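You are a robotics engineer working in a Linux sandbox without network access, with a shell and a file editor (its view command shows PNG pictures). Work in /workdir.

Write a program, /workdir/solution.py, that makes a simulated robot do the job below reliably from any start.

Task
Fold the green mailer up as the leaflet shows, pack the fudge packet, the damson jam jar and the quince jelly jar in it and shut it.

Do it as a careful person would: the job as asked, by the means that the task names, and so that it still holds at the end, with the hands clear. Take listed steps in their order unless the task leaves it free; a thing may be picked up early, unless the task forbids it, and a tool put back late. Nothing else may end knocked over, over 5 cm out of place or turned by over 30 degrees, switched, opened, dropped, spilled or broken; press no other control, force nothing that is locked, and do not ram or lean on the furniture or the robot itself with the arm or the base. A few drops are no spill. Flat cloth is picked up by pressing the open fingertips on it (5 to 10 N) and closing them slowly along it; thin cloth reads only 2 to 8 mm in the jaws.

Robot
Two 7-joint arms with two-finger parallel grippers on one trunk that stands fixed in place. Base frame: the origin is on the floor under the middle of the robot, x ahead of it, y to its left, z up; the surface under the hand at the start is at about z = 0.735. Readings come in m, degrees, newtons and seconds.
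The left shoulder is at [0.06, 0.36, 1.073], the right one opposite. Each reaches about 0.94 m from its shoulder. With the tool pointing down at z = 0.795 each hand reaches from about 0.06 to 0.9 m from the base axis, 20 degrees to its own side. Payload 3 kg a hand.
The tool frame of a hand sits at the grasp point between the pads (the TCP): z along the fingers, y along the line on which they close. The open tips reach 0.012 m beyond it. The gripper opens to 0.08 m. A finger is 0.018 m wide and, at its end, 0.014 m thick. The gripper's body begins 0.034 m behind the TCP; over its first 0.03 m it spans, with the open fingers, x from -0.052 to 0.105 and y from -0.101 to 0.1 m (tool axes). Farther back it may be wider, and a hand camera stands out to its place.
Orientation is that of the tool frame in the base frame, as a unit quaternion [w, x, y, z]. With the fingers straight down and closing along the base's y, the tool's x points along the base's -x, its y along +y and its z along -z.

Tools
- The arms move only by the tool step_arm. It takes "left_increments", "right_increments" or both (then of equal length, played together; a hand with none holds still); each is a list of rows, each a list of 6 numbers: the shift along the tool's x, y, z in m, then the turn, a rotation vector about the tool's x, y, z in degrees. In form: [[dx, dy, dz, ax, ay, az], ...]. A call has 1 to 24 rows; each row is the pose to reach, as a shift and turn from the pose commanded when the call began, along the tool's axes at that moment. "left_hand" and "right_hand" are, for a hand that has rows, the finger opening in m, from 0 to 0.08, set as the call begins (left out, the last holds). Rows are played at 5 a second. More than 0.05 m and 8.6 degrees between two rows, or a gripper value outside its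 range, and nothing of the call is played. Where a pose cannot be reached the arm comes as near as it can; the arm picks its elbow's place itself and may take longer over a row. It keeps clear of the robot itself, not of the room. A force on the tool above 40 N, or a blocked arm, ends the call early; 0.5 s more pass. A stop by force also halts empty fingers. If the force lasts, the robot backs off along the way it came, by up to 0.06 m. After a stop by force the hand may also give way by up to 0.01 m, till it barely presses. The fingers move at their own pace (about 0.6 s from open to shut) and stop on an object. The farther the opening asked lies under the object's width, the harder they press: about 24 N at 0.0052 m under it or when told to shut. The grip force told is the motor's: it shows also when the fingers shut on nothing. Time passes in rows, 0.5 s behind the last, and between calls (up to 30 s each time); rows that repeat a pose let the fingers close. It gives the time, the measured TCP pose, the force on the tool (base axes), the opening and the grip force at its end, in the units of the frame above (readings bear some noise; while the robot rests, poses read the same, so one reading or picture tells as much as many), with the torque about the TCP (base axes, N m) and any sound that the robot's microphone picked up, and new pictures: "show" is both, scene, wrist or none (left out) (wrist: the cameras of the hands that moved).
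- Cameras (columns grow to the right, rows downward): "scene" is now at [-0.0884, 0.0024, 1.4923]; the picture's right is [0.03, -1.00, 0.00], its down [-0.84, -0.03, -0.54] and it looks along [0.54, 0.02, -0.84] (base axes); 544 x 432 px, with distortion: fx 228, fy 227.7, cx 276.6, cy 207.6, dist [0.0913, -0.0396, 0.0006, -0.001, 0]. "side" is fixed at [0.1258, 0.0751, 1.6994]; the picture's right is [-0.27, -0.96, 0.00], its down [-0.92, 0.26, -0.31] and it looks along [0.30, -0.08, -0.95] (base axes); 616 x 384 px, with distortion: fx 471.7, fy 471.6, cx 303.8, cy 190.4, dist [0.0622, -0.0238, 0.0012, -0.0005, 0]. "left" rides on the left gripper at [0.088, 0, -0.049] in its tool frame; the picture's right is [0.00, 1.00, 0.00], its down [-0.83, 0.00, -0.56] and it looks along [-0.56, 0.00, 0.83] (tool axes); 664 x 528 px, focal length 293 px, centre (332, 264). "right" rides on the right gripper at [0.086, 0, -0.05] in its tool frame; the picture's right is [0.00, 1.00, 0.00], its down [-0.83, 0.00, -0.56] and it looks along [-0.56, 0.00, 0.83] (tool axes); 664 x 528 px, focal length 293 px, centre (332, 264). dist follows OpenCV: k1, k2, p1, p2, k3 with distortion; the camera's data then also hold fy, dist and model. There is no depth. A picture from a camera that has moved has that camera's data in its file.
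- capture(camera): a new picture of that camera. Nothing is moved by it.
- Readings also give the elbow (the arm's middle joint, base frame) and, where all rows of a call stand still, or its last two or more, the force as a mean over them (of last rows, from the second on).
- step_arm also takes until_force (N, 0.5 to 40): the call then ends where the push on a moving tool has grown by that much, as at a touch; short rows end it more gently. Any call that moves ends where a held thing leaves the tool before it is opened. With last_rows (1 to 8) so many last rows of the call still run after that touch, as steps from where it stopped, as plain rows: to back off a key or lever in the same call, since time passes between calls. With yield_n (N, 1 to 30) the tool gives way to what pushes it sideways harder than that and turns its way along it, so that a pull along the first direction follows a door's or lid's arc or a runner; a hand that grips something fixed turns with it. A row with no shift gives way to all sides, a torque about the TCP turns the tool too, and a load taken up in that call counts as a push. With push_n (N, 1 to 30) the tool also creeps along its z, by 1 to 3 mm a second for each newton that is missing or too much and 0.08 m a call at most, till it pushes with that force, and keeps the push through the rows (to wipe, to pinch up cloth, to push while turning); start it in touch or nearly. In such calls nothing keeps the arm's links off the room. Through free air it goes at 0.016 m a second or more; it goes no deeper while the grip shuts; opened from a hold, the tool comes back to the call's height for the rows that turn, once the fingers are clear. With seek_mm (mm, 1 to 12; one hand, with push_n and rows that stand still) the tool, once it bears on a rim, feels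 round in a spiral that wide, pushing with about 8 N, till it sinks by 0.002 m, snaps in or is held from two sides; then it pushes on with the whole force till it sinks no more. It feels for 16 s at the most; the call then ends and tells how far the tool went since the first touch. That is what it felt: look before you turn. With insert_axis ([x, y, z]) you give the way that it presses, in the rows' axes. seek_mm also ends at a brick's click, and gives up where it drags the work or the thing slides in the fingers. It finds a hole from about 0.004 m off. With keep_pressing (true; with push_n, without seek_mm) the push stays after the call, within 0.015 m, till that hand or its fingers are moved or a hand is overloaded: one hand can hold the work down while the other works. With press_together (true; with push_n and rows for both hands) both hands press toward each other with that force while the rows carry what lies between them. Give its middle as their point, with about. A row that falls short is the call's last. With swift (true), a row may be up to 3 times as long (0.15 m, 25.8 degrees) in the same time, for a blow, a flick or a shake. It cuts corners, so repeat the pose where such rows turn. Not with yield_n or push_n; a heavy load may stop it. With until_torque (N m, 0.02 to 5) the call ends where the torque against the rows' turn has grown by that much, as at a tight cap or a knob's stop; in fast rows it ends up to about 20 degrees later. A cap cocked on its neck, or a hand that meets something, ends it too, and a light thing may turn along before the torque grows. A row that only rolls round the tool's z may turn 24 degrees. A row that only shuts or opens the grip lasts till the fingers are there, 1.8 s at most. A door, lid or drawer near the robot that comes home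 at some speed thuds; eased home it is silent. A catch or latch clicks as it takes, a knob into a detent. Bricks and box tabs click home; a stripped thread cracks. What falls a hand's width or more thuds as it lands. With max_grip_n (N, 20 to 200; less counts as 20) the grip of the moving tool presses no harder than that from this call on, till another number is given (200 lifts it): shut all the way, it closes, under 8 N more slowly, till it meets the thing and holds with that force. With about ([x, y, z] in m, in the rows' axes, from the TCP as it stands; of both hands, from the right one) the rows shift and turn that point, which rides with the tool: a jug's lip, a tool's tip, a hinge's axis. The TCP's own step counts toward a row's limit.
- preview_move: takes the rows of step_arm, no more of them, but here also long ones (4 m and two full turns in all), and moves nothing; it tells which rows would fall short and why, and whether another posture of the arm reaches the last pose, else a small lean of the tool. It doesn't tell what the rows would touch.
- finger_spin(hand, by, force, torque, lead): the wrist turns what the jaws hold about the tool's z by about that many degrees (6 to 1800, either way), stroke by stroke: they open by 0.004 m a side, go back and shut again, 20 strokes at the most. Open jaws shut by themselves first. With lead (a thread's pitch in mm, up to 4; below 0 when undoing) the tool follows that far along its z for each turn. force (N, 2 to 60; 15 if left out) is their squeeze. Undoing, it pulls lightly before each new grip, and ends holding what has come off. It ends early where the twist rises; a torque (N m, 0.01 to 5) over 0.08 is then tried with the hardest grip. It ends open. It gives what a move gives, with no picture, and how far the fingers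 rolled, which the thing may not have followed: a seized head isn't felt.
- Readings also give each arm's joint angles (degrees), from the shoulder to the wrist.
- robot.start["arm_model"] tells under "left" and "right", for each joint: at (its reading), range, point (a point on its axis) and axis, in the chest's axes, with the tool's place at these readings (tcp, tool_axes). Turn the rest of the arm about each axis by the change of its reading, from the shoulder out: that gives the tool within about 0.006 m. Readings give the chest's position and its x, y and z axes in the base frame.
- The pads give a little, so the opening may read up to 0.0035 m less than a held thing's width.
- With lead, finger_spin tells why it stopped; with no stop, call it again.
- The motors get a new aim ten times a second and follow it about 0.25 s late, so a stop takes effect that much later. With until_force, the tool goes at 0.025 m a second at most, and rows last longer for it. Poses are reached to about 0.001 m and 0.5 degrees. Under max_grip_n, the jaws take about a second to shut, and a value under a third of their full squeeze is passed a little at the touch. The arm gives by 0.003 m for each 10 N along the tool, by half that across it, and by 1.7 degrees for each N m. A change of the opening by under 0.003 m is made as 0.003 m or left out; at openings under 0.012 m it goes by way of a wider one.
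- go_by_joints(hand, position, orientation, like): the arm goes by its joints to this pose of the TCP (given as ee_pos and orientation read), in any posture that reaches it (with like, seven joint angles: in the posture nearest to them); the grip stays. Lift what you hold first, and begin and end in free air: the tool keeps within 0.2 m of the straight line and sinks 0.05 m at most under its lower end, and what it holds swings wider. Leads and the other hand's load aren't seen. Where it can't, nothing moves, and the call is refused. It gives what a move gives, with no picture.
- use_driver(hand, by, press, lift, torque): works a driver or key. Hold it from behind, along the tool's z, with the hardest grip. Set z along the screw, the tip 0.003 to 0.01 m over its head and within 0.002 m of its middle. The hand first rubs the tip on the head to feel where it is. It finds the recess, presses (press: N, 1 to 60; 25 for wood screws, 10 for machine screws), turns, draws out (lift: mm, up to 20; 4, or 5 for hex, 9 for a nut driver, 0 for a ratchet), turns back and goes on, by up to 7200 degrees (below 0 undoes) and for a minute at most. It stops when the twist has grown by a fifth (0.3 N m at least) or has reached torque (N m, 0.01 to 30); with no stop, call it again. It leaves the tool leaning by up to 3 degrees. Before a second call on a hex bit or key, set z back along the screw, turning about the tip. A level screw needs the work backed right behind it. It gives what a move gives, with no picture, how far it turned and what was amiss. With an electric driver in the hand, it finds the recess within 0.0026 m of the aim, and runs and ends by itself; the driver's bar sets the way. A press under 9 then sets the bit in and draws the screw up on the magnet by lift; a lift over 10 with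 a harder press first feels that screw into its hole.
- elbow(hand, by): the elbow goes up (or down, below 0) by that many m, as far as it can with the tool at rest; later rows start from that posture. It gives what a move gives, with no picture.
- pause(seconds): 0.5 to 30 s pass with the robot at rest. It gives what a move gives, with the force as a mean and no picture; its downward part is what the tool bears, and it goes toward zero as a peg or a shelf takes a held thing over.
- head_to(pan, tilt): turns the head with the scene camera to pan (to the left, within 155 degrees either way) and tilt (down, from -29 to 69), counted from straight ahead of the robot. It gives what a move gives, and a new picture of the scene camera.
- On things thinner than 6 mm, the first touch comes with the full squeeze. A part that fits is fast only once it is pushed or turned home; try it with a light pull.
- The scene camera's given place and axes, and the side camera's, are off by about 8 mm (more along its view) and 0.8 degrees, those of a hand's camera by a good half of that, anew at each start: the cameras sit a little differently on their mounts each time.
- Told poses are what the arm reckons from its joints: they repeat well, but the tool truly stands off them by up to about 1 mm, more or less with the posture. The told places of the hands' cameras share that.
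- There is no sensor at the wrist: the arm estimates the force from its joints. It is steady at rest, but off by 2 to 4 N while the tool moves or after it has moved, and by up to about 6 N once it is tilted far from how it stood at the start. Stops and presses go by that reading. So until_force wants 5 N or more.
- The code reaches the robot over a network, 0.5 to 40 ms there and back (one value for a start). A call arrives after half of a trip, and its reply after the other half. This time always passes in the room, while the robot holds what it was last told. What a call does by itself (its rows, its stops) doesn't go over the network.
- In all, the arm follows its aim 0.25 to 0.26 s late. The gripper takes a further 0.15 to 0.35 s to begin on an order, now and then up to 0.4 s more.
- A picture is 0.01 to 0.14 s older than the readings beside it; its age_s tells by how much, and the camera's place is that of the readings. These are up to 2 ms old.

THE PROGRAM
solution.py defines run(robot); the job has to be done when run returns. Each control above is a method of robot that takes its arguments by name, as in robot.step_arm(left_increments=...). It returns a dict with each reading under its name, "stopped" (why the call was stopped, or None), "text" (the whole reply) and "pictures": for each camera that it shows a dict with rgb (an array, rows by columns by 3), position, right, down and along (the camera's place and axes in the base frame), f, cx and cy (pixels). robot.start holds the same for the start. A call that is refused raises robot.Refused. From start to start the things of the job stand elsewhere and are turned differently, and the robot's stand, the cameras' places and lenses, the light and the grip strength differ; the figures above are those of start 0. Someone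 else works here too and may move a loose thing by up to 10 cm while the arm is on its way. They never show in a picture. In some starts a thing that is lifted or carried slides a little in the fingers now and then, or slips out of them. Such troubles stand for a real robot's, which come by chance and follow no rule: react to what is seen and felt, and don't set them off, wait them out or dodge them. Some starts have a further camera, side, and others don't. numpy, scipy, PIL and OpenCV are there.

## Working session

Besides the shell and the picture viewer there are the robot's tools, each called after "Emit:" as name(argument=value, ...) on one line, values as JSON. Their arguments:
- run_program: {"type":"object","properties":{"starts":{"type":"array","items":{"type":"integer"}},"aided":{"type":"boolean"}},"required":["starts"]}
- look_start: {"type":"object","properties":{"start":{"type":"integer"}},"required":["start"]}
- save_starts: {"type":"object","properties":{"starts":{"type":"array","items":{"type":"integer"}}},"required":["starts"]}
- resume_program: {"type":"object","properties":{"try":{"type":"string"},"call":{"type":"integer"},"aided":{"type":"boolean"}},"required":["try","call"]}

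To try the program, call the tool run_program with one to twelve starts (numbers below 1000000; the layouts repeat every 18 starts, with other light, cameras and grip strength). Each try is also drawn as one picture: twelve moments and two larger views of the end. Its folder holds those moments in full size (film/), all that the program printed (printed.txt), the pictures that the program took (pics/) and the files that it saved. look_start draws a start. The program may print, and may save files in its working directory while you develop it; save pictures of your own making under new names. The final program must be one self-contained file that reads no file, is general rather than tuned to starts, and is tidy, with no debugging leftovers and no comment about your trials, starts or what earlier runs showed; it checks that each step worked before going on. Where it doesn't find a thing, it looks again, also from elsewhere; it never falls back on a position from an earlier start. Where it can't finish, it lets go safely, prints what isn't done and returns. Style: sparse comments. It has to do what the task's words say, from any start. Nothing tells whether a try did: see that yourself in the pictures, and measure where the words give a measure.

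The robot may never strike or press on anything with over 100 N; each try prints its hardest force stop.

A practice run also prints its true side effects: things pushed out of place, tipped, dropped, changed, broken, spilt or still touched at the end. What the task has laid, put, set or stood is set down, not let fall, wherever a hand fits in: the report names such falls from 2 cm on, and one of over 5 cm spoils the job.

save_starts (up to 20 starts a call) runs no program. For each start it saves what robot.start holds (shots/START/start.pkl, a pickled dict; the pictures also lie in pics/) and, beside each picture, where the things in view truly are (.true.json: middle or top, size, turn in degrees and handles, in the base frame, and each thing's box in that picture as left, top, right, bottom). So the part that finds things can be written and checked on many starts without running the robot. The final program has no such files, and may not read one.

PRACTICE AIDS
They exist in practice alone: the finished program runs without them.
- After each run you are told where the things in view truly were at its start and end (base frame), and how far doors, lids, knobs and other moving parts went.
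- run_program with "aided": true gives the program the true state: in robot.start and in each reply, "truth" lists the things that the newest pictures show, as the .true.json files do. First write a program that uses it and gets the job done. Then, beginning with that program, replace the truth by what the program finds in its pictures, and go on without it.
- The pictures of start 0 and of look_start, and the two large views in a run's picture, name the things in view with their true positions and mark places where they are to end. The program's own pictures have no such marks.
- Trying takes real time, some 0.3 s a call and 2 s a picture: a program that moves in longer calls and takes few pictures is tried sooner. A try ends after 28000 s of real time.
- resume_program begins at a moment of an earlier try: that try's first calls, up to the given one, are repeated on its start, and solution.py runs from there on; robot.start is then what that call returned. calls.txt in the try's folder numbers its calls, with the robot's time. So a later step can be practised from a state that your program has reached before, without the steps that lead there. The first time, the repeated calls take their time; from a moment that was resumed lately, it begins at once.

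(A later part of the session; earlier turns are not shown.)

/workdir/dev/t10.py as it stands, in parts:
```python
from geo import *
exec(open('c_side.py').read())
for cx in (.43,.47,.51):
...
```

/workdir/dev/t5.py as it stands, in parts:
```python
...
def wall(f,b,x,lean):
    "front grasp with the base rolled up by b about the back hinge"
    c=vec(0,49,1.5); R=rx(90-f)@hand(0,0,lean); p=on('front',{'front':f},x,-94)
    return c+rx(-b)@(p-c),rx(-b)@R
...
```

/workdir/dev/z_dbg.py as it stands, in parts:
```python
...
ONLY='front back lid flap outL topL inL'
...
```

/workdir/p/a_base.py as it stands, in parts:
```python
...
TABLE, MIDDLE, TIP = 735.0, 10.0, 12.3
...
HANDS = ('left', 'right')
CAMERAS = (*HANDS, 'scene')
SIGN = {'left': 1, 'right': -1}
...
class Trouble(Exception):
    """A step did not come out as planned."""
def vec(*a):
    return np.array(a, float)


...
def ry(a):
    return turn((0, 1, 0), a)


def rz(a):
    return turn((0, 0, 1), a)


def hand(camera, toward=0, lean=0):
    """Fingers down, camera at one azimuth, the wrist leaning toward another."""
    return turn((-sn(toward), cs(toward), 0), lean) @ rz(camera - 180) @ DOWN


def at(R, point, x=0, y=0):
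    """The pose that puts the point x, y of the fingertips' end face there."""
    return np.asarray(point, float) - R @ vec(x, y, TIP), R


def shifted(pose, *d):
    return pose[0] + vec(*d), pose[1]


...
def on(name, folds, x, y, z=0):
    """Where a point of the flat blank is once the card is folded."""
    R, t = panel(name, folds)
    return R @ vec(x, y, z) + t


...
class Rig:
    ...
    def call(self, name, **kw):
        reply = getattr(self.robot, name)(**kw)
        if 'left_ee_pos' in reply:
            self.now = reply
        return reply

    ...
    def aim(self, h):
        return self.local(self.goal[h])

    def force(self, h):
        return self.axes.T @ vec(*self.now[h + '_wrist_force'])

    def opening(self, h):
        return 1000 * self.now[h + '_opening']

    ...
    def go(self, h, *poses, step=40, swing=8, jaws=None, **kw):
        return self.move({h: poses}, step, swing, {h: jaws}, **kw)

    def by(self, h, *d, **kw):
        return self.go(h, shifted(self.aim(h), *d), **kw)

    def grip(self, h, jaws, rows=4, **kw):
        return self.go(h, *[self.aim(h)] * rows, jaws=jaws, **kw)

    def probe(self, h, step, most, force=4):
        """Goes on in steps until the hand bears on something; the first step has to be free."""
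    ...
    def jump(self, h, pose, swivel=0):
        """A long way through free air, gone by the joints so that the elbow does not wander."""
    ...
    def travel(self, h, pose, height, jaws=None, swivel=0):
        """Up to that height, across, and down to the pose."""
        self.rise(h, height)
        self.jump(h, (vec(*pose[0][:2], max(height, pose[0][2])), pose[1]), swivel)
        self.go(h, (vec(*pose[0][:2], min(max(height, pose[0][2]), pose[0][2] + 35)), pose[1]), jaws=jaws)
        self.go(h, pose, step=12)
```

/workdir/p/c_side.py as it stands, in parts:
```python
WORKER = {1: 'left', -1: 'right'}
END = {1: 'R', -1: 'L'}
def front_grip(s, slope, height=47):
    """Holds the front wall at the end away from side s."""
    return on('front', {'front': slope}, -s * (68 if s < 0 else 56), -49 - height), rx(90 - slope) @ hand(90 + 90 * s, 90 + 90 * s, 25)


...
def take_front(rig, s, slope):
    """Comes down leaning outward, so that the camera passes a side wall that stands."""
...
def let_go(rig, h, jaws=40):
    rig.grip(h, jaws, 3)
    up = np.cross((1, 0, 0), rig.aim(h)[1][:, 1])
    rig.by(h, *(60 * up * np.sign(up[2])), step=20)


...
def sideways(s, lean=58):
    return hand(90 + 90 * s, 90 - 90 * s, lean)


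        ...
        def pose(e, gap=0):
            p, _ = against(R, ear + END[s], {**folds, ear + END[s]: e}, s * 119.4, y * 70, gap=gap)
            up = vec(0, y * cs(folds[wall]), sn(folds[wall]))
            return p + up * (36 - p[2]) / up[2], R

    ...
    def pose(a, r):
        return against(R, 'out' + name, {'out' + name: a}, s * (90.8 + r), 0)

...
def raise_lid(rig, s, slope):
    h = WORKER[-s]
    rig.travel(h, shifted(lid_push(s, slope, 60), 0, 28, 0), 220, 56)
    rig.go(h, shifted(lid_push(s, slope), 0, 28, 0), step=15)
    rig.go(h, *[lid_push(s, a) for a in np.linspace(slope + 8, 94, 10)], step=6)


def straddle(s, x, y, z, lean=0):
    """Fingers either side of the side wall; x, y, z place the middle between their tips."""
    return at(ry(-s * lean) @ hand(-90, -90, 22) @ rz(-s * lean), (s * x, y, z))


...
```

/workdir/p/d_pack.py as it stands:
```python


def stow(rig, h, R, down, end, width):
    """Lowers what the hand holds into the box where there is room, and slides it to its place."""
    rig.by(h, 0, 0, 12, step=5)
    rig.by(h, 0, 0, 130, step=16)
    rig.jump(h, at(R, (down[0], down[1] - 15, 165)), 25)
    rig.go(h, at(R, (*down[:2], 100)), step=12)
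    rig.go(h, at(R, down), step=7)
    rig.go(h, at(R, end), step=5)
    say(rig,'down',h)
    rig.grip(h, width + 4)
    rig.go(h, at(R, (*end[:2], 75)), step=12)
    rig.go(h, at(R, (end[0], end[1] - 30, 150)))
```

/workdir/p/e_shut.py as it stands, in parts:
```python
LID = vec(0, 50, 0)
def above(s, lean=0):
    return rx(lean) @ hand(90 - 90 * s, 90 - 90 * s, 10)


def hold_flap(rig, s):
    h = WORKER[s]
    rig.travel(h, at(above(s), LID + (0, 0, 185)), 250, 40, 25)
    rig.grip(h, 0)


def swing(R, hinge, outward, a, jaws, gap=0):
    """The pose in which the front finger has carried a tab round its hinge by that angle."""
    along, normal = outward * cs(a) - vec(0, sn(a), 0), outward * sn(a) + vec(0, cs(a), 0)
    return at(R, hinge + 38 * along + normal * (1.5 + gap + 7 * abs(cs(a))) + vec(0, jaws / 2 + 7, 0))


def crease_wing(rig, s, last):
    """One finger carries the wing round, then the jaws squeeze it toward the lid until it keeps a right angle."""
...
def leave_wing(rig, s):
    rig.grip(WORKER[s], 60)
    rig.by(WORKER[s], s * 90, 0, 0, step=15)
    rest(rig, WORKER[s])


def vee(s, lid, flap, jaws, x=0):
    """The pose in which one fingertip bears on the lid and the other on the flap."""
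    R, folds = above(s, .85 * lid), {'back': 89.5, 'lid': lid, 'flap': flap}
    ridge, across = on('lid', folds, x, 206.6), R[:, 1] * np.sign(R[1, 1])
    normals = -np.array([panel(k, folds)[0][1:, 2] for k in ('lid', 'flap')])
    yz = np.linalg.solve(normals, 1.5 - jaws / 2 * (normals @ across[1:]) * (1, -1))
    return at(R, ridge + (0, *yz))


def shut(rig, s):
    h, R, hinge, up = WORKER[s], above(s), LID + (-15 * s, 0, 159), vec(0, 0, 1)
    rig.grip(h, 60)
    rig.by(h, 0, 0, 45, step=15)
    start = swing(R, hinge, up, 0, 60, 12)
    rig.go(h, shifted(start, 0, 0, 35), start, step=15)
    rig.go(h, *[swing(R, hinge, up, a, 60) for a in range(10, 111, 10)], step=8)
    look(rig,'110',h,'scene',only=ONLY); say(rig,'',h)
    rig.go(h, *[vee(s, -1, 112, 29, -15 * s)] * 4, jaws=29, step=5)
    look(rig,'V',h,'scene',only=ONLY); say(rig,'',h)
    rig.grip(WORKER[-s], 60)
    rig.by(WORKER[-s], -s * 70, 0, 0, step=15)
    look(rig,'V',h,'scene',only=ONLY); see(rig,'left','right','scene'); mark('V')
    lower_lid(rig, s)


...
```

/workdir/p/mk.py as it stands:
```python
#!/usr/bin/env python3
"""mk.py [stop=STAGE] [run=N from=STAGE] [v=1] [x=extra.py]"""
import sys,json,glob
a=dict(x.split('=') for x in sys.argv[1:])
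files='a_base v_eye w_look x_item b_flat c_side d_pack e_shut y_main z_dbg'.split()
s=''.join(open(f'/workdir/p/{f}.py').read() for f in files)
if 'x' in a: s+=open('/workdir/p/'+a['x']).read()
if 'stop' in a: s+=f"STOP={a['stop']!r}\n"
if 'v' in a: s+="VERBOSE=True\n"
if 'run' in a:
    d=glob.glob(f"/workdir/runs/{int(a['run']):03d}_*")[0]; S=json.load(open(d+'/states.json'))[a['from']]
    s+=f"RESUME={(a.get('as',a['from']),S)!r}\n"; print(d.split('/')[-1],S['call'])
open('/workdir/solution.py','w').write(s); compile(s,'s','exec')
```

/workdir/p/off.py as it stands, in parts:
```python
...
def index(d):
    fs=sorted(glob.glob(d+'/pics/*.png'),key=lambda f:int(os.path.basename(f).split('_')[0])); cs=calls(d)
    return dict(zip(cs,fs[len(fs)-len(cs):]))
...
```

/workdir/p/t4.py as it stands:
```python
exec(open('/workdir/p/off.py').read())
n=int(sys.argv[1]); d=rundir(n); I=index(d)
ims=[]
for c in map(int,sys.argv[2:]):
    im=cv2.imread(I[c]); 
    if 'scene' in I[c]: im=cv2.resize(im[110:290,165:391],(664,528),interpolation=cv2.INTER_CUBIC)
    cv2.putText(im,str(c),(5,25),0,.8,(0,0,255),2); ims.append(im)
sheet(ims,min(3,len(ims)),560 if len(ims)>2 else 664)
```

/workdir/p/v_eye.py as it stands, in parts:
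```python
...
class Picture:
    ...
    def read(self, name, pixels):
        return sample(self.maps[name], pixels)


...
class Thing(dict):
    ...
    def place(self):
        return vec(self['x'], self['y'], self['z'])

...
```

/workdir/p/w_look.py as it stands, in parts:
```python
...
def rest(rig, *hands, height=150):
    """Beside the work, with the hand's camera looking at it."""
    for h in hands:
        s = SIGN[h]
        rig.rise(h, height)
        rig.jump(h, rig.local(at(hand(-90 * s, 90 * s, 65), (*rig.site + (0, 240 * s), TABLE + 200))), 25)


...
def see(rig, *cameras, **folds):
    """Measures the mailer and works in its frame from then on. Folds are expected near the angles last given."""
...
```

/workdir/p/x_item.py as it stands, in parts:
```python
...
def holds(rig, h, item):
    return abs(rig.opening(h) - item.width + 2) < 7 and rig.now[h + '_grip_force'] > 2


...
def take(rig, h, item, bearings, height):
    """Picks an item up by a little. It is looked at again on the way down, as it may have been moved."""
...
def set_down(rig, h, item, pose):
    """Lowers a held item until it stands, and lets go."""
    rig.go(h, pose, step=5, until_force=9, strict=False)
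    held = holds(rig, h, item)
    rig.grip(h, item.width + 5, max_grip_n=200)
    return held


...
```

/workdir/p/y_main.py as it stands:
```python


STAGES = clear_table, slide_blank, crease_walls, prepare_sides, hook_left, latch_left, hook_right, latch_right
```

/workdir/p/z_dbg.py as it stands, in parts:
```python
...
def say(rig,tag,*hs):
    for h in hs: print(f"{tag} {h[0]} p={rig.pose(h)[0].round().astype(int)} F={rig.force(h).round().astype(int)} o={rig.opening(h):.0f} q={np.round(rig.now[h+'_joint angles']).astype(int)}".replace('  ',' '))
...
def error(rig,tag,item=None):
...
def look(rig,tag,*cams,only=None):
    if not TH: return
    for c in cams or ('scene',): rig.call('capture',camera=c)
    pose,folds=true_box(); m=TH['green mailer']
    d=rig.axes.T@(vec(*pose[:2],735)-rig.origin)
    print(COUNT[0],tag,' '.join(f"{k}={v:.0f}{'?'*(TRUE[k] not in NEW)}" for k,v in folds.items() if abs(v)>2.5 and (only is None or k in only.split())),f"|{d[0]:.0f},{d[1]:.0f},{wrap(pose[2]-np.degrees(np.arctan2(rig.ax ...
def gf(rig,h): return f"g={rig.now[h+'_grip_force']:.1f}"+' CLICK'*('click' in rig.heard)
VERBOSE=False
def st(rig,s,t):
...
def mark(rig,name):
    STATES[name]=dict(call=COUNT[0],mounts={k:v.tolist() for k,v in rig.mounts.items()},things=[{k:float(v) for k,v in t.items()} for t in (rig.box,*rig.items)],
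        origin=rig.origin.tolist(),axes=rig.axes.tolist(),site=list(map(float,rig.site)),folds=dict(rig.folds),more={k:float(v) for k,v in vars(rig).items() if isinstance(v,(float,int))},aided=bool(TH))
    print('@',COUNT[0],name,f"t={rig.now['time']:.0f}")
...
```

Emit:
resume_program(try="138_start0", call=289, aided=true)

```text
start 0: the program ran to its end; ended at 593 s after 75 calls; force stops 0; side effects: treat box left side is still touched; treat box left inner is still touched; treat box left roll is still touched; picture: runs/139_start0/film.png
truly, at the start (base frame, m): green mailer middle [0.356, -0.044, 0.736], turned -61.0 degrees; fudge packet middle [0.535, -0.258, 0.744], turned -79.0 degrees; green mailer inside top [0.359, -0.042, 0.738], turned -61.0 degrees; damson jam jar middle [0.29, 0.311, 0.755], turned 96.0 degrees; quince jelly jar middle [0.527, 0.223, 0.755], turned 25.0 degrees; leaflet middle [0.75, -0.106, 0.868], turned -99.0 degrees; green mailer left lid wing middle [0.445, 0.123, 0.736], turned to 0.0 degrees (shut 90.0, open 0.0); green mailer right lid wing middle [0.545, -0.055, 0.736], turned to 0.0 degrees (shut 90.0, open 0.0); green mailer right back ear middle [0.478, -0.1, 0.736], turned to 0.0 degrees (shut 90.0, open 0.0); green mailer tuck flap middle [0.561, 0.071, 0.736], turned to -0.0 degrees (shut 90.0, open 0.0); green mailer left back ear middle [0.372, 0.09, 0.736], turned to 0.0 degrees (shut 90.0, open 0.0); green mailer right inner wall middle [0.449, -0.211, 0.736], turned to -0.0 degrees (shut 90.0, open 0.0); green mailer right wall top middle [0.433, -0.181, 0.736], turned to -0.0 degrees (shut 90.0, open 0.0); green mailer lid middle [0.495, 0.034, 0.736], turned to -0.0 degrees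 (shut 90.0, open 0.0); green mailer right outer wall middle [0.416, -0.151, 0.736], turned to -0.0 degrees (shut 90.0, open 0.0); green mailer back wall middle [0.426, -0.004, 0.736], turned to -0.0 degrees (shut 90.0, open 0.0)
truly, at the end (base frame, m): green mailer middle [0.484, 0.007, 0.737], turned 83.0 degrees; fudge packet middle [0.451, -0.4, 0.744], turned 0.0 degrees; damson jam jar middle [0.459, 0.482, 0.755], turned 96.0 degrees; quince jelly jar middle [0.58, 0.481, 0.755], turned 25.0 degrees; green mailer left inner wall middle [0.475, -0.068, 0.771], turned to 78.4 degrees (shut 90.0, open 0.0); green mailer left outer wall middle [0.473, -0.084, 0.768], turned to 89.6 degrees (shut 90.0, open 0.0); green mailer left front ear middle [0.518, -0.085, 0.773], turned to 90.0 degrees (shut 90.0, open 0.0); green mailer right lid wing middle [0.438, 0.115, 0.846], turned to 1.5 degrees (shut 90.0, open 0.0); green mailer left wall top middle [0.474, -0.081, 0.8], turned to 84.6 degrees (shut 90.0, open 0.0); green mailer left back ear middle [0.441, -0.077, 0.769], turned to 89.4 degrees (shut 90.0, open 0.0); green mailer right inner wall middle [0.5, 0.151, 0.821], turned to 1.0 degrees (shut 90.0, open 0.0); green mailer front wall middle [0.547, -0.001, 0.764], turned to 61.2 degrees (shut 90.0, open 0.0); green mailer right wall top middle [0.498, 0.133, 0.792], turned to 0.1 degrees (shut 90.0, open 0.0); green mailer lid middle [0.426, 0.013, 0.846], turned to 8.4 degrees (shut 90.0, open 0.0); green mailer right back ear middle [0.462, 0.1, 0.769], turned to 81.1 degrees (shut 90.0, open 0.0); green mailer tuck flap middle [0.426, 0.013, 0.921], turned to 1.5 degrees (shut 90.0, open 0.0)
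truly, parts that move: green mailer left lid wing turns from 90 (shut) to 0 (open) degrees: 0 at the start, 0 to 0.5 on the way, 0.1 at the end; green mailer right lid wing turns from 90 (shut) to 0 (open) degrees: 0 at the start, 0 to 3.7 on the way, 1.5 at the end; green mailer right back ear turns from 90 (shut) to 0 (open) degrees: 0 at the start, 0 to 81.1 on the way, 81.1 at the end; green mailer tuck flap turns from 90 (shut) to 0 (open) degrees: -0 at the start, -0 to 3 on the way, 1.5 at the end; green mailer left back ear turns from 90 (shut) to 0 (open) degrees: 0 at the start, 0 to 89.9 on the way, 89.4 at the end; green mailer right inner wall turns from 90 (shut) to 0 (open) degrees: -0 at the start, -0 to 1.1 on the way, 1 at the end; green mailer right wall top turns from 90 (shut) to 0 (open) degrees: -0 at the start, -0 to 0.1 on the way, 0.1 at the end; green mailer lid turns from 90 (shut) to 0 (open) degrees: -0 at the start, -0 to 22.4 on the way, 8.4 at the end
@ 289 xp t=558
295 pitch f91 b92? l6 o90.4 t62.4 tab=84.47,3.7 g=23.7 op10.2 [-86. -20.  42.] [-2. -0. 25.] [ 0.16 -1.21 -0.04] box1,0,-0.2 T0
300 pitch f91 b92? l6 o90.4 t63.4 tab=84.53,3.6 g=24.2 op9.3 [-86. -20.  42.] [-2. -0. 24.] [ 0.19 -0.34  0.33] box1,-0,-0.3 T0
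305 pitch f91 b92? l6 o90.4 t65.0 tab=84.56,3.4 g=24.1 op9.3 [-87. -20.  40.] [-4. -4. 24.] [ 0.37 -0.46  0.04] box1,-0,-0.1 T0
310 pitch f84 b92? l6 o90.3 t65.4 tab=84.54,3.4 g=23.5 op9.0 [-87. -20.  40.] [-2. -2. 23.] [ 0.23 -0.1  -0.24] box1,-0,-0.2 T0
@ 310 pitched t=567
315 roll f83 b92? l6 o90.3 t65.9 tab=84.52,3.4 g=23.8 op9.3 [-87. -20.  39.] [-4. -3. 27.] [ 0.42 -0.37 -0.09] box1,-0,-0.1 T0
319 roll f83 b92? l6 o90.4 t66.3 tab=84.50,3.3 g=23.6 op9.6 [-87. -20.  39.] [-5. -1. 27.] [ 0.18 -0.54  0.09] box1,-0,-0.1 T0
323 roll f83 b92? l6 o90.3 t66.6 tab=84.49,3.3 g=24.4 op10.2 [-86. -20.  39.] [-3. -1. 27.] [ 0.21 -0.56  0.11] box1,-0,-0.1 T0
327 roll f83 b92? l6 o90.3 t67.0 tab=84.58,3.2 g=24.4 op10.9 [-86. -20.  39.] [-2. -3. 27.] [ 0.31 -0.38  0.12] box1,-0,-0.1 T0
331 roll f83 b92? l6 o90.3 t67.2 tab=84.46,3.2 g=24.0 op11.5 [-86. -20.  38.] [-5. -2. 28.] [-0.07 -0.63  0.11] box1,-0,-0.1 T0
335 roll f83 b92? l6 o90.3 t67.4 tab=84.56,3.2 g=24.3 op12.2 [-86. -20.  38.] [-5. -0. 29.] [-0.07 -0.53  0.29] box1,-0,-0.1 T0
339 roll f83 b92? l6 o90.3 t67.5 tab=84.45,3.2 g=23.7 op12.8 [-86. -20.  38.] [-5. -1. 27.] [ 0.08 -0.6   0.45] box1,-0,-0.1 T0
343 roll f83 b92? l6 o90.4 t68.1 tab=84.42,3.1 g=23.6 op13.4 [-86. -20.  38.] [-3.  2. 26.] [-0.21 -0.61  0.58] box1,-0,-0.1 T0
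@ 343 rolled t=577
347 open f77 b91? l4 o89.8 t60.3 tab=77.38,4.5 g=1.1 op24.0 [-84. -21.  40.] [-0. -2. -2.] [0.22 0.   0.  ] box3,-3,-1.9 T0
  MSG 348 the right forearm leant on something, up to 39 N | hardest press of base, trunk or arm so far: 31 N | stopped in row 3 (right hand): the arm was blocked (forearm on something outside); the commanded p
  l p=[ 95 13 136] F=[0 1 3] o=56 q=[ 30  8  -3 144  81  36 -136]
  r p=[-83 -22 36] F=[-2 -1 1] o=24 q=[ 18  33  16 120 -22  44 -128]
352 level f61 b80? l10 o89.6 t55.1 tab=65.14,7.9 g=1.5 op24.3 [-85. -21.  40.] [-2. -2. -2.] [ 0.13 -0.14  0.1 ] box-3,-8,-4.1 T3
364 seat f61 b82? l8 o89.6 t84.6 tab=65.42,4.2 g=5.7 op25.0 [-83. -23.  34.] [-6.  4. 32.] [-0.47  0.49  0.02] box-1,-13,-6.6 T0
DONE
@ 364 end t=593
```

```bash
cd /workdir/p; python3 - <<'EOF'
s=open('c_side.py').read()
a=s.index('def straddle'); 
s=s[:a]+'''def astride(s, roll=0, yaw=0):
    """Fingers either side of the side wall. A roll lowers the palm's inner end, a yaw swings it to the front."""
    return rz(s * yaw) @ ry(-s * roll) @ hand(-90, -90, 22)


def hook(rig, s, z, roll=0, yaw=0):
    """The inner finger draws the inner wall over the ears and down."""
    h, R = WORKER[s], astride(s)
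    rig.travel(h, at(R, (s * 240, -2, 86)), 200, 64, 25)
    way = (195, 88), (155, 106), (129, 107), (112, 101), (102, 88), (98, 73), (94, 58), (88, 50)
    rig.go(h, *[at(R, (s * a, -2, b)) for a, b in way], (vec(s * 87.4, -6.5, z + 11.4), astride(s, roll, yaw)), step=10, swing=4)


def bear(rig, h, force):
    """Sets the downward push of a hand; true if a click was heard."""
    for _ in range(12):
        miss = force - rig.force(h)[2]
        if abs(miss) < 1.5:
            break
        moved = rig.by(h, 0, 0, -np.clip(miss / 3.3, -4, 2.5), step=1, strict=False)
        if 'click' in rig.heard:
            return True
        if not moved and 'limit' in rig.heard:
            break
    return False


def clamp(rig, s):
    """The jaws sweep the tab over its slot, and pinch the ears between the two walls."""
    h = WORKER[s]
    for _ in range(8):
        if rig.now[h + '_grip_force'] > 15:
            if rig.opening(h) < 14:
                return
            rig.by(h, 0, 0, .8, strict=False)
        rig.grip(h, 0, 8, strict=False)
        st(rig,s,'shut')  #D
    raise Trouble('the inner wall jammed')


def trap_ears(rig, s):
    """Rolls the first side over. The palm holds up the front wall and the other hand the back, until the jaws pinch both ears."""
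    h, other = WORKER[s], WORKER[-s]
    rig.go(other, front_grip(s, 90), step=3)
    hook(rig, s, 43, 6, 14)
    rig.probe(h, (0, 0, -2), 12, 12)
    st(rig,s,'palm')  #D
    rig.grip(other, 20)
    let_go(rig, other, 26)
    rest(rig, other)
    raise_lid(rig, s, rig.box['back'])
    st(rig,s,'lid'); mark(rig,'lid')  #D
    clamp(rig, s)
    mark(rig,'clamped')  #D
    rig.go(h, (rig.aim(h)[0] + (0, 0, 1), astride(s, 0, 10)), (rig.aim(h)[0] + (0, 0, 1), astride(s)), swing=2)
    st(rig,s,'square')  #D


def latch(rig, s):
    """While the palm presses and the jaws pinch, rolling the wrist levers the tab down into its slot."""
    h = WORKER[s]
    for roll in (2, 4, 6, 8, 10, 12, 8, 4, 0) * 3:
        if bear(rig, h, 28):
            return
        rig.go(h, (rig.aim(h)[0], astride(s, roll)), swing=2, strict=False)
        clicked = 'click' in rig.heard
        st(rig,s,f'roll{roll}')  #D
        if clicked:
            return
    raise Trouble('the tab did not click into its slot')


def leave_side(rig, s):
    h = WORKER[s]
    rig.grip(h, 24, 6)
    rig.go(h, (rig.pose(h)[0] + (0, 0, 1), astride(s)), swing=3)
    bear(rig, h, 30)
    st(rig,s,'seat')  #D
    rig.grip(h, 50)
    rig.by(h, 0, -20, 75, step=15)
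    rest(rig, h)


def rolled(s):
    return {k + END[s]: 90 for k in ('fear', 'bear', 'out', 'top', 'in')}


def hook_left(rig):
    trap_ears(rig, -1)


def latch_left(rig):
    latch(rig, -1)
    rig.by('left', 0, 25, 0, step=5)
    rig.by('left', 60, 30, 60)
    rest(rig, 'left')
    leave_side(rig, -1)
    see(rig, front=86, back=86, **rolled(-1))


def hook_right(rig):
    take_front(rig, 1, rig.box['front'])
    rig.go('right', front_grip(1, 89), step=3)
    see(rig, 'left', 'scene', front=89)
    hook(rig, 1, 34)
    clamp(rig, 1)


def latch_right(rig):
    latch(rig, 1)
    let_go(rig, 'right', 26)
    rest(rig, 'right')
    leave_side(rig, 1)
    see(rig, front=90, back=90, **rolled(1))
'''
open('c_side.py','w').write(s)
EOF
./mk.py run=131 from=hook_left v=1 stop=hook_right
```

```text
131_start0 257
```

Emit:
resume_program(try="131_start0", call=257, aided=true)

```text
start 0: the program ran to its end; ended at 601 s after 90 calls; force stops 3, the hardest at 40 N; side effects: none; picture: runs/140_start0/film.png
truly, at the start (base frame, m): green mailer middle [0.356, -0.044, 0.736], turned -61.0 degrees; fudge packet middle [0.535, -0.258, 0.744], turned -79.0 degrees; green mailer inside top [0.359, -0.042, 0.738], turned -61.0 degrees; damson jam jar middle [0.29, 0.311, 0.755], turned 96.0 degrees; quince jelly jar middle [0.527, 0.223, 0.755], turned 25.0 degrees; leaflet middle [0.75, -0.106, 0.868], turned -99.0 degrees; green mailer left lid wing middle [0.445, 0.123, 0.736], turned to 0.0 degrees (shut 90.0, open 0.0); green mailer right lid wing middle [0.545, -0.055, 0.736], turned to 0.0 degrees (shut 90.0, open 0.0); green mailer right back ear middle [0.478, -0.1, 0.736], turned to 0.0 degrees (shut 90.0, open 0.0); green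 mailer tuck flap middle [0.561, 0.071, 0.736], turned to -0.0 degrees (shut 90.0, open 0.0); green mailer left back ear middle [0.372, 0.09, 0.736], turned to 0.0 degrees (shut 90.0, open 0.0); green mailer right inner wall middle [0.449, -0.211, 0.736], turned to -0.0 degrees (shut 90.0, open 0.0); green mailer right wall top middle [0.433, -0.181, 0.736], turned to -0.0 degrees (shut 90.0, open 0.0); green mailer lid middle [0.495, 0.034, 0.736], turned to -0.0 degrees (shut 90.0, open 0.0); green mailer right outer wall middle [0.416, -0.151, 0.736], turned to -0.0 degrees (shut 90.0, open 0.0); green mailer back wall middle [0.426, -0.004, 0.736], turned to -0.0 degrees (shut 90.0, open 0.0)
truly, at the end (base frame, m): green mailer middle [0.473, 0.007, 0.736], turned 88.0 degrees; fudge packet middle [0.451, -0.4, 0.744], turned 0.0 degrees; green mailer inside top [0.469, 0.007, 0.738], turned 88.0 degrees; damson jam jar middle [0.459, 0.482, 0.755], turned 96.0 degrees; quince jelly jar middle [0.58, 0.481, 0.755], turned 25.0 degrees; green mailer right inner wall middle [0.479, 0.152, 0.821], turned to 1.0 degrees (shut 90.0, open 0.0); green mailer left lid wing middle [0.421, -0.094, 0.847], turned to 0.0 degrees (shut 90.0, open 0.0); green mailer right lid wing middle [0.429, 0.111, 0.847], turned to 1.5 degrees (shut 90.0, open 0.0); green mailer right wall top middle [0.478, 0.134, 0.792], turned to 0.1 degrees (shut 90.0, open 0.0); green mailer left wall top middle [0.47, -0.081, 0.8], turned to 90.1 degrees (shut 90.0, open 0.0); green mailer right outer wall middle [0.477, 0.115, 0.763], turned to 56.8 degrees (shut 90.0, open 0.0); green mailer left outer wall middle [0.47, -0.084, 0.768], turned to 89.6 degrees (shut 90.0, open 0.0); green mailer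 left front ear middle [0.499, -0.082, 0.767], turned to 89.6 degrees (shut 90.0, open 0.0); green mailer left inner wall middle [0.47, -0.077, 0.769], turned to 89.2 degrees (shut 90.0, open 0.0); green mailer left back ear middle [0.442, -0.08, 0.767], turned to 89.4 degrees (shut 90.0, open 0.0); green mailer right back ear middle [0.449, 0.096, 0.767], turned to 86.5 degrees (shut 90.0, open 0.0)
truly, parts that move: green mailer left lid wing turns from 90 (shut) to 0 (open) degrees: 0 at the start, 0 to 0.8 on the way, 0 at the end; green mailer right lid wing turns from 90 (shut) to 0 (open) degrees: 0 at the start, 0 to 3.7 on the way, 1.5 at the end; green mailer right back ear turns from 90 (shut) to 0 (open) degrees: 0 at the start, 0 to 130.4 on the way, 86.5 at the end; green mailer tuck flap turns from 90 (shut) to 0 (open) degrees: -0 at the start, -0 to 0.2 on the way, 0.1 at the end; green mailer left back ear turns from 90 (shut) to 0 (open) degrees: 0 at the start, 0 to 133.3 on the way, 89.4 at the end; green mailer right inner wall turns from 90 (shut) to 0 (open) degrees: -0 at the start, -0 to 7.2 on the way, 1 at the end; green mailer right wall top turns from 90 (shut) to 0 (open) degrees: -0 at the start, -0.4 to 8.1 on the way, 0.1 at the end; green mailer lid turns from 90 (shut) to 0 (open) degrees: -0 at the start, -0.2 to 6.2 on the way, 0.8 at the end
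@ 257 hook_left t=507
274 palm f90 b52? lnan o87.3 t64.5 tab=52.18,14.6 g=0.5 op63.7 [-86.  -7.  44.] [-1.  3. 14.] [-0.53 -1.    0.46] box0,-1,0.3 T0
289 lid f86 b90? l6 o87.3 t62.3 tab=51.85,15.2 g=0.1 op63.7 [-86.  -9.  44.] [ 2. -3. 10.] [-0.33 -0.71  0.05] box-0,0,0.5 T0
@ 289 lid t=553
293 shut f87 b90? l2 o90.2 t64.3 tab=84.49,3.5 g=23.7 op12.8 [-86.  -8.  44.] [-0. -4. 11.] [-0.17 -0.79  0.08] box1,-2,-1.7 T0
@ 293 clamped t=556
297 square f86 b90? l6 o90.4 t60.9 tab=84.44,3.9 g=23.7 op9.0 [-88.  -7.  43.] [-0.  0.  9.] [-0.12  0.08 -0.33] box-0,-1,-2.1 T0
@ 297 latch_left t=559
305 roll2 f86 b89? l6 o90.4 t64.1 tab=84.49,3.5 g=24.1 op9.3 [-88.  -7.  43.] [-4.  4. 27.] [-0.06 -0.06 -0.26] box-0,-1,-1.9 T0
309 roll4 f86 b89? l6 o90.4 t67.0 tab=84.58,3.2 g=23.7 op9.6 [-88.  -7.  42.] [-4.  3. 23.] [ 0.13 -0.32  0.  ] box-0,-1,-1.9 T0
314 roll6 f86 b89? l6 o90.4 t72.9 tab=84.45,2.6 g=24.4 op10.2 [-87.  -8.  42.] [-8.  6. 28.] [-0.08 -0.45  0.06] box-0,-1,-1.8 T0
318 roll8 f86 b89? l6 o90.4 t76.0 tab=84.58,2.2 g=24.0 op10.9 [-87.  -7.  42.] [-7.  4. 26.] [ 0.12 -0.5   0.15] box-0,-1,-1.8 T0
323 roll10 f86 b89? l6 o90.4 t79.7 tab=84.60,1.8 g=24.4 CLICK op11.8 [-87.  -7.  41.] [-7.  4. 29.] [ 0.22 -0.55  0.31] box-0,-1,-1.8 T0
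340 seat f88 b90 l1 o90.4 t89.9 tab=84.17,0.6 g=0.2 op24.0 [-85.  -9.  39.] [-1.  4. 29.] [-0.66  0.23 -0.18] box-1,-2,-2.2 T0
347 see 0.89 at 473,7,88 err 1.2,0.3,-0.4 front=88? back=90? fearL=90 bearL=89 outL=90 topL=90 inL=89 fearR=92?(-15) bearR=86(-5) outR=57 
@ 347 hook_right t=601
```

```bash
cd /workdir/p; cut -c1-170 ../runs/121_start4/printed.txt | tail -22; python3 - <<'EOF'
s=open('c_side.py').read()
s=s.replace("""            rig.by(h, 0, 0, .8, strict=False)
        rig.grip(h, 0, 8, strict=False)
""","""            # Rolling outward lifts a tab that drags on the base.
            rig.go(h, (rig.aim(h)[0] + (0, 0, .4), ry(2 * s) @ rig.aim(h)[1]), strict=False)
        rig.grip(h, 0, 8, strict=False)
""").replace("""    hook(rig, 1, 34)
""","""    hook(rig, 1, 34, 4)
    st(rig,1,'hooked'); mark(rig,'hooked')  #D
""").replace("if rig.opening(h) < 14:\n                return","if rig.opening(h) < limit:\n                return").replace("def clamp(rig, s):","def clamp(rig, s, limit):").replace("clamp(rig, s)\n","clamp(rig, s, 14)\n").replace("clamp(rig, 1)\n","clamp(rig, 1, 11.3)\n")
open('c_side.py','w').write(s)
open('d_pack.py','w').write('''

def lower_in(rig, h, item, R, height, down, end):
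    """Carries a held item low to the box, lowers it where there is room, and slides it to its place."""
    def go(x, y, z, step, **kw):
        return rig.go(h, at(R, (x, y, z)), step=step, swing=6, strict=False, **kw) and holds(rig, h, item)

    side = 205 * SIGN[h]
    if not (rig.by(h, 0, 0, 35, step=8, strict=False) and go(side, -15, height + 47, 16) and go(side, -15, height + 90, 12)):
        return False
    try:
        rig.jump(h, at(R, (down[0], down[1] - 10, height + 90)), 25)
    except Trouble:
        return False
    if not (go(*down[:2], height + 68, 10) and go(*down, 7)):
        return False
    return set_down(rig, h, item, at(R, end))


def stow(rig, item, height, lean, tilt, down, end):
    for _ in range(4):
        h = HANDS[int(item['y'] < MIDDLE)]
        take(rig, h, item, [hand(0, 0, lean)], height)
        see(rig, HANDS[h == 'left'], 'scene')
        R = ry(tilt) @ hand(-90, -90, lean)
        if lower_in(rig, h, item, R, height, down, end):
            say(rig,'down',h)  #D
            rig.go(h, at(R, (*end[:2], 75)), step=12)
            rig.go(h, at(R, (end[0], end[1] - 30, 150)))
            rest(rig, h)
            look(rig,'in',*CAMERAS); error(rig,'',item)  #D
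            return
        raise Trouble('lost')


def pack(rig):
    fudge, *jars = rig.items
    far, near = sorted(jars, key=lambda jar: -jar['x'])
    stow(rig, fudge, 5, 20, 6, (-32, 0, 25.5), (-35, 0, 25.5))
    stow(rig, far, 29, 22, 0, (26, 17, 33.5), (0, 19, 32.5))
    stow(rig, near, 29, 22, 0, (33, -19, 33.5), (33, -17, 32.5))
''')
s=open('e_shut.py').read()
a=s.index('def shut(')
s=s[:a]+'''def crease_wings(rig):
    see(rig)
    hold_flap(rig, 1)
    crease_wing(rig, -1, 20)
    rig.call('pause', seconds=10)
    leave_wing(rig, -1)
    rig.grip('left', 40)
    rig.by('left', 0, 0, 60)
    rest(rig, 'left')
    see(rig, wingL=88)
    hold_flap(rig, -1)
    crease_wing(rig, 1, 0)


def crease_flap(rig):
    """A finger carries the flap round, and the open jaws then hold it against the lid."""
    h, R, hinge, up = 'right', above(-1), LID + (15, 0, 159), vec(0, 0, 1)
    rig.grip(h, 60)
    rig.by(h, 0, 0, 45, step=15)
    start = swing(R, hinge, up, 0, 60, 12)
    rig.go(h, shifted(start, 0, 0, 35), start, step=15)
    rig.go(h, *[swing(R, hinge, up, a, 60) for a in range(10, 111, 10)], step=8)
    rig.go(h, *[vee(-1, 112)] * 4, jaws=29, step=5)
    leave_wing(rig, 1)
    look(rig,'V',*CAMERAS,only=ONLY)  #D


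def shut(rig):
    """While the left hand pins the box, the right steers the flap in behind the front wall and presses the lid down."""
    def press(lid, lean):
        R = above(-1, lean)
        return at(R, on('lid', {'back': 89.5, 'lid': lid}, 15, 189, -1.5), y=14.5 * np.sign(R[1, 1]))

    R = sideways(1, 75)
    rig.jump('left', at(R, (220, 0, 150)), 25)
    rig.go('left', at(R, (120, -5, 95)), at(R, (86, -5, 83)), jaws=44, step=12)
    rig.probe('left', (0, 0, -2), 10, 9)
    for a, b in (6, 20), (20, 40), (40, 52), (52, 60):
        rig.go('right', *[vee(lid, 114) for lid in np.linspace(a, b, 6)], step=6)
        look(rig,f"L{b} {gf(rig,'right')} {rig.force('right').round()}",'right','scene',only=ONLY)  #D
    rig.go('right', press(63, 45), press(67, 30), press(72, 15), press(80, 8), press(86, 3), step=3, swing=5)
    print(rig.probe('right', (0, 0, -1.5), 10, 10))
    rig.call('pause', seconds=30)
    rig.by('right', 0, 0, 40, step=10)
    rig.by('left', 40, 0, 40)
    rest(rig, *HANDS)
    see(rig, lid=88, flap=90, wingL=90, wingR=90)
'''
s=s.replace('''def vee(s, lid, flap, jaws, x=0):''','''def vee(lid, flap, jaws=29):''').replace("above(s, .85 * lid)","above(-1, .85 * lid)").replace("on('lid', folds, x, 206.6)","on('lid', folds, 15, 206.6)")
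open('e_shut.py','w').write(s)
open('y_main.py','w').write('''

STAGES = (clear_table, slide_blank, crease_walls, prepare_sides, hook_left, latch_left, hook_right, latch_right, pack,
          crease_wings, crease_flap, shut)
''')
s=open('z_dbg.py').read().replace("VERBOSE=False","VERBOSE=False; ONLY='back lid flap wingL wingR'")
open('z_dbg.py','w').write(s)
EOF
./mk.py run=140 from=hook_right v=1
```

```text
   probe 0.4   probe 0.2   probe 1.1   probe 6.6   probe 13.1pin l p=[97 -5 78] F=[ 1 -1 15] o=44 q=[-19 36 31 136 88 58 13]
L20 g=0.2 [ 5. -3.  9.] back=91 lid=17 flap=115 wingL=89 wingR=103 |-0,-0,0.0 
L40 g=0.4 [ 5. -3.  6.] back=90 lid=38 flap=115 wingL=89 wingR=103 |-0,0,-0.0 
L52 g=2.6 [ 3. -4.  8.] back=90 lid=51 flap=115 wingL=89 wingR=103 |-0,0,0.1 
L60 g=2.9 [ 2. -1.  7.] back=90 lid=59 flap=115 wingL=89 wingR=103 |0,0,0.0 
@ 603 in
72 [1. 3. 4.] back=91 lid=71 flap=104 wingL=89 wingR=103 |0,-0,0.1 
86 [ 3. -0.  4.] back=91 lid=85 flap=94 wingL=89 wingR=103 |0,0,0.1 
   probe -0.6   probe -0.2   probe 0.3   probe 1.0   probe 2.9   probe 7.1   probe 9.8   probe 14.5[ 12.50858348 -41.91864886  74.6       ]
press back=91 lid=92 flap=88 wingL=89 wingR=103 |-0,-0,0.1 
free back=91 lid=92 flap=88 wingL=89 wingR=103 |0,-0,0.1 
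end back=91 lid=92 flap=88 wingL=89 wingR=103 |0,-0,0.2 
140_start0 347
```

Emit:
resume_program(try="140_start0", call=347, aided=true)

```text
start 0: the program ran to its end; ended at 931 s after 219 calls; force stops 0; side effects: none; picture: runs/141_start0/film.png
truly, at the start (base frame, m): green mailer middle [0.356, -0.044, 0.736], turned -61.0 degrees; fudge packet middle [0.535, -0.258, 0.744], turned -79.0 degrees; green mailer inside top [0.359, -0.042, 0.738], turned -61.0 degrees; damson jam jar middle [0.29, 0.311, 0.755], turned 96.0 degrees; quince jelly jar middle [0.527, 0.223, 0.755], turned 25.0 degrees; leaflet middle [0.75, -0.106, 0.868], turned -99.0 degrees; green mailer left lid wing middle [0.445, 0.123, 0.736], turned to 0.0 degrees (shut 90.0, open 0.0); green mailer right lid wing middle [0.545, -0.055, 0.736], turned to 0.0 degrees (shut 90.0, open 0.0); green mailer right back ear middle [0.478, -0.1, 0.736], turned to 0.0 degrees (shut 90.0, open 0.0); green mailer tuck flap middle [0.561, 0.071, 0.736], turned to -0.0 degrees (shut 90.0, open 0.0); green mailer left back ear middle [0.372, 0.09, 0.736], turned to 0.0 degrees (shut 90.0, open 0.0); green mailer right inner wall middle [0.449, -0.211, 0.736], turned to -0.0 degrees (shut 90.0, open 0.0); green mailer right wall top middle [0.433, -0.181, 0.736], turned to -0.0 degrees (shut 90.0, open 0.0); green mailer lid middle [0.495, 0.034, 0.736], turned to -0.0 degrees (shut 90.0, open 0.0); green mailer right outer wall middle [0.416, -0.151, 0.736], turned to -0.0 degrees (shut 90.0, open 0.0); green mailer back wall middle [0.426, -0.004, 0.736], turned to -0.0 degrees (shut 90.0, open 0.0)
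truly, at the end (base frame, m): green mailer middle [0.468, 0.007, 0.736], turned 84.0 degrees; fudge packet middle [0.47, -0.034, 0.747], turned -3.0 degrees; green mailer inside top [0.464, 0.007, 0.738], turned 84.0 degrees; damson jam jar middle [0.49, 0.038, 0.758], turned 45.0 degrees; green mailer left wall top middle [0.458, -0.081, 0.8], turned to 89.9 degrees (shut 90.0, open 0.0); green mailer left lid wing middle [0.463, -0.073, 0.808], turned to 89.9 degrees (shut 90.0, open 0.0); green mailer right wall top middle [0.477, 0.094, 0.799], turned to 90.4 degrees (shut 90.0, open 0.0); green mailer right lid wing middle [0.479, 0.08, 0.809], turned to 103.0 degrees (shut 90.0, open 0.0); green mailer left outer wall middle [0.458, -0.084, 0.768], turned to 89.6 degrees (shut 90.0, open 0.0); green mailer left front ear middle [0.485, -0.083, 0.766], turned to 89.4 degrees (shut 90.0, open 0.0); green mailer left inner wall middle [0.459, -0.077, 0.769], turned to 89.4 degrees (shut 90.0, open 0.0); green mailer right outer wall middle [0.478, 0.097, 0.768], turned to 89.6 degrees (shut 90.0, open 0.0); green mailer right back ear middle [0.45, 0.097, 0.766], turned to 89.4 degrees (shut 90.0, open 0.0); green mailer left back ear middle [0.432, -0.078, 0.766], turned to 89.4 degrees (shut 90.0, open 0.0); green mailer right inner wall middle [0.477, 0.09, 0.769], turned to 88.9 degrees (shut 90.0, open 0.0); green mailer tuck flap middle [0.524, 0.001, 0.847], turned to 51.0 degrees (shut 90.0, open 0.0)
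truly, parts that move: green mailer left lid wing turns from 90 (shut) to 0 (open) degrees: 0 at the start, -0.2 to 150.7 on the way, 89.9 at the end; green mailer right lid wing turns from 90 (shut) to 0 (open) degrees: 0 at the start, 0 to 172 on the way, 103 at the end; green mailer right back ear turns from 90 (shut) to 0 (open) degrees: 0 at the start, 0 to 90 on the way, 89.4 at the end; green mailer tuck flap turns from 90 (shut) to 0 (open) degrees: -0 at the start, -0.5 to 108 on the way, 51 at the end; green mailer left back ear turns from 90 (shut) to 0 (open) degrees: 0 at the start, 0 to 90.1 on the way, 89.4 at the end; green mailer right inner wall turns from 90 (shut) to 0 (open) degrees: -0 at the start, -0 to 110.7 on the way, 88.9 at the end; green mailer right wall top turns from 90 (shut) to 0 (open) degrees: -0 at the start, -0 to 99.3 on the way, 90.4 at the end; green mailer lid turns from 90 (shut) to 0 (open) degrees: -0 at the start, -1.8 to 86.9 on the way, 53.4 at the end
91 inR=89 
@ 396 pack t=666
400 take 105 0.64 fudge  at 439,-400 err -11.9,0.3 -0.1 
402 take 60 0.63 fudge  at 437,-400 err -14.5,0.1 -0.1 
409 see 0.81 at 474,7,87 err 0.1,2.1,-0.5 front=89 back=89 fearL=89? bearL=89 outL=90 topL=90? inL=89? fearR=90? bearR=89 outR=90 topR=91 inR=89 
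down r p=[-33 -5 36] F=[-2 0 -1] o=47 q=[ 13  38  24 114  -9  50 -133]
423 in front=90? back=89? fearL=89 bearL=89 outL=90 topL=90 inL=89 fearR=90? bearR=89 outR=90 topR=91 inR=89 |-1,-5,0.6 
423  fudge  at 437,-400 err -45.5,-370.9 2.9 
427 take 105 0.70 quince at 580,481 err -0.4,0.1  
429 take 60 0.73 quince at 580,481 err -0.2,0.1  
435 see 0.86 at 477,6,87 err 0.6,2.8,0.0 front=89 back=89 fearL=89 bearL=89 outL=90 topL=90 inL=89 fearR=90? bearR=89? outR=90? topR=91? inR=89? 
down l p=[ 0 14 44] F=[-1 0 1] o=48 q=[ 14  37  24 115  -4  49 -144]
449 in front=89? back=89? fearL=89 bearL=89 outL=90 topL=90 inL=89 fearR=90? bearR=89 outR=90 topR=91 inR=89 |-1,-3,0.2 
449  quince at 580,481 err 124.8,473.1  
453 take 105 0.71 damson at 458,482 err -0.8,-0.3  
455 take 60 0.81 damson at 456,479 err -2.8,-3.2  
461 see 0.85 at 477,5,87 err 0.6,2.4,-0.1 front=89 back=89 fearL=89 bearL=89 outL=90 topL=90 inL=89 fearR=90? bearR=89? outR=90? topR=91? inR=89? 
down l p=[ 34 -22 44] F=[-2 -1 1] o=48 q=[ 11  39  23 112  -5  52 -147]
475 in front=90? back=89? fearL=89 bearL=89 outL=90 topL=90 inL=89 fearR=90? bearR=89 outR=90 topR=90 inR=89 |2,-3,0.5 
475  damson at 456,479 err -40.8,437.8  
@ 475 crease_wings t=783
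478 see 0.79 at 478,8,87 err 0.2,2.7,-0.3 front=90? back=89? fearL=89 bearL=89 outL=90 topL=90 inL=89 fearR=90? bearR=89 outR=90 topR=90 inR=89 
502 see 0.89 at 474,8,87 err 0.2,-0.8,-0.4 front=89? back=90? fearL=89 bearL=89 outL=90 topL=90 inL=89 wingL=90(+4) fearR=90? bearR=89 outR=90 topR=90 inR=89 
@ 517 crease_flap t=851
529 V back=90 flap=108 wingL=90 wingR=103 |-2,7,-3.4 
@ 529 shut t=867
540 L20 g=2.4 [-5.  0.  3.] back=91 lid=21 flap=108 wingL=90 wingR=103 |-2,7,-3.5 
543 L40 g=2.1 [-3.  1.  1.] back=91 lid=41 flap=105 wingL=90 wingR=103 |-2,7,-3.4 
546 L52 g=2.4 [-0. -1.  3.] back=91 lid=53 flap=104 wingL=90 wingR=103 |-2,7,-3.4 
549 L60 g=14.4 [-4.  5. 17.] back=91 lid=54 flap=105 wingL=90 wingR=103 |-2,7,-3.3 
[ 11.83078776 -43.62176676  81.7       ]
566 see 0.72 at 468,7,84 err 0.8,-0.9,0.4 front=92? back=90? lid=54?(+41) flap=51(+39) fearL=89 bearL=89 outL=90 topL=90 inL=89 wingL=90 fearR=89? bearR=89 outR=90 topR=90 inR=89 wingR=103(-13) 
DONE
@ 566 end t=931
```

```bash
cd /workdir/p; cut -c1-190 ../runs/141_start0/printed.txt | head -18; python3 t4.py 141 402 473 474 527 528 529 548 564 565
```

```text
@ 347 hook_right t=601
356 see 0.78 at 473,5,87 err 1.9,-0.7,-1.0 front=88 back=89 fearL=90 bearL=89 outL=90 topL=90 inL=89 fearR=92(-13) bearR=86(-5) outR=57?(+29) topR=0?(+6) 
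363 hooked f89 b88? l-1 o90.3 t99.1 tab=45.98,11.9 g=0.7 op64.3 [87. -7. 46.] [-4. -0.  2.] [-0.14 -0.45 -0.11] box-1,1,1.0 T0
@ 363 hooked t=627
367 shut f89 b89? l-1 o90.4 t69.4 tab=84.47,3.0 g=23.7 op9.6 [87. -7. 46.] [-6. -0.  3.] [-0.22  0.03 -0.12] box-0,0,0.5 T0
@ 367 latch_right t=630
389 seat f89 b89 l-1 o90.4 t90.1 tab=83.28,0.6 g=0.1 op23.4 [ 85. -11.  38.] [-3.  4. 30.] [-0.9  -0.51  0.03] box0,-1,0.3 T1
396 see 0.82 at 474,7,87 err -0.3,2.6,-0.1 front=89? back=90? fearL=89 bearL=89 outL=90 topL=90 inL=89 fearR=90? bearR=89 outR=90 topR=91 inR=89 
@ 396 pack t=666
400 take 105 0.64 fudge  at 439,-400 err -11.9,0.3 -0.1 
402 take 60 0.63 fudge  at 437,-400 err -14.5,0.1 -0.1 
409 see 0.81 at 474,7,87 err 0.1,2.1,-0.5 front=89 back=89 fearL=89? bearL=89 outL=90 topL=90? inL=89? fearR=90? bearR=89 outR=90 topR=91 inR=89 
down r p=[-33 -5 36] F=[-2 0 -1] o=47 q=[ 13  38  24 114  -9  50 -133]
423 in front=90? back=89? fearL=89 bearL=89 outL=90 topL=90 inL=89 fearR=90? bearR=89 outR=90 topR=91 inR=89 |-1,-5,0.6 
423  fudge  at 437,-400 err -45.5,-370.9 2.9 
427 take 105 0.70 quince at 580,481 err -0.4,0.1  
429 take 60 0.73 quince at 580,481 err -0.2,0.1  
435 see 0.86 at 477,6,87 err 0.6,2.8,0.0 front=89 back=89 fearL=89 bearL=89 outL=90 topL=90 inL=89 fearR=90? bearR=89? outR=90? topR=91? inR=89? 
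```

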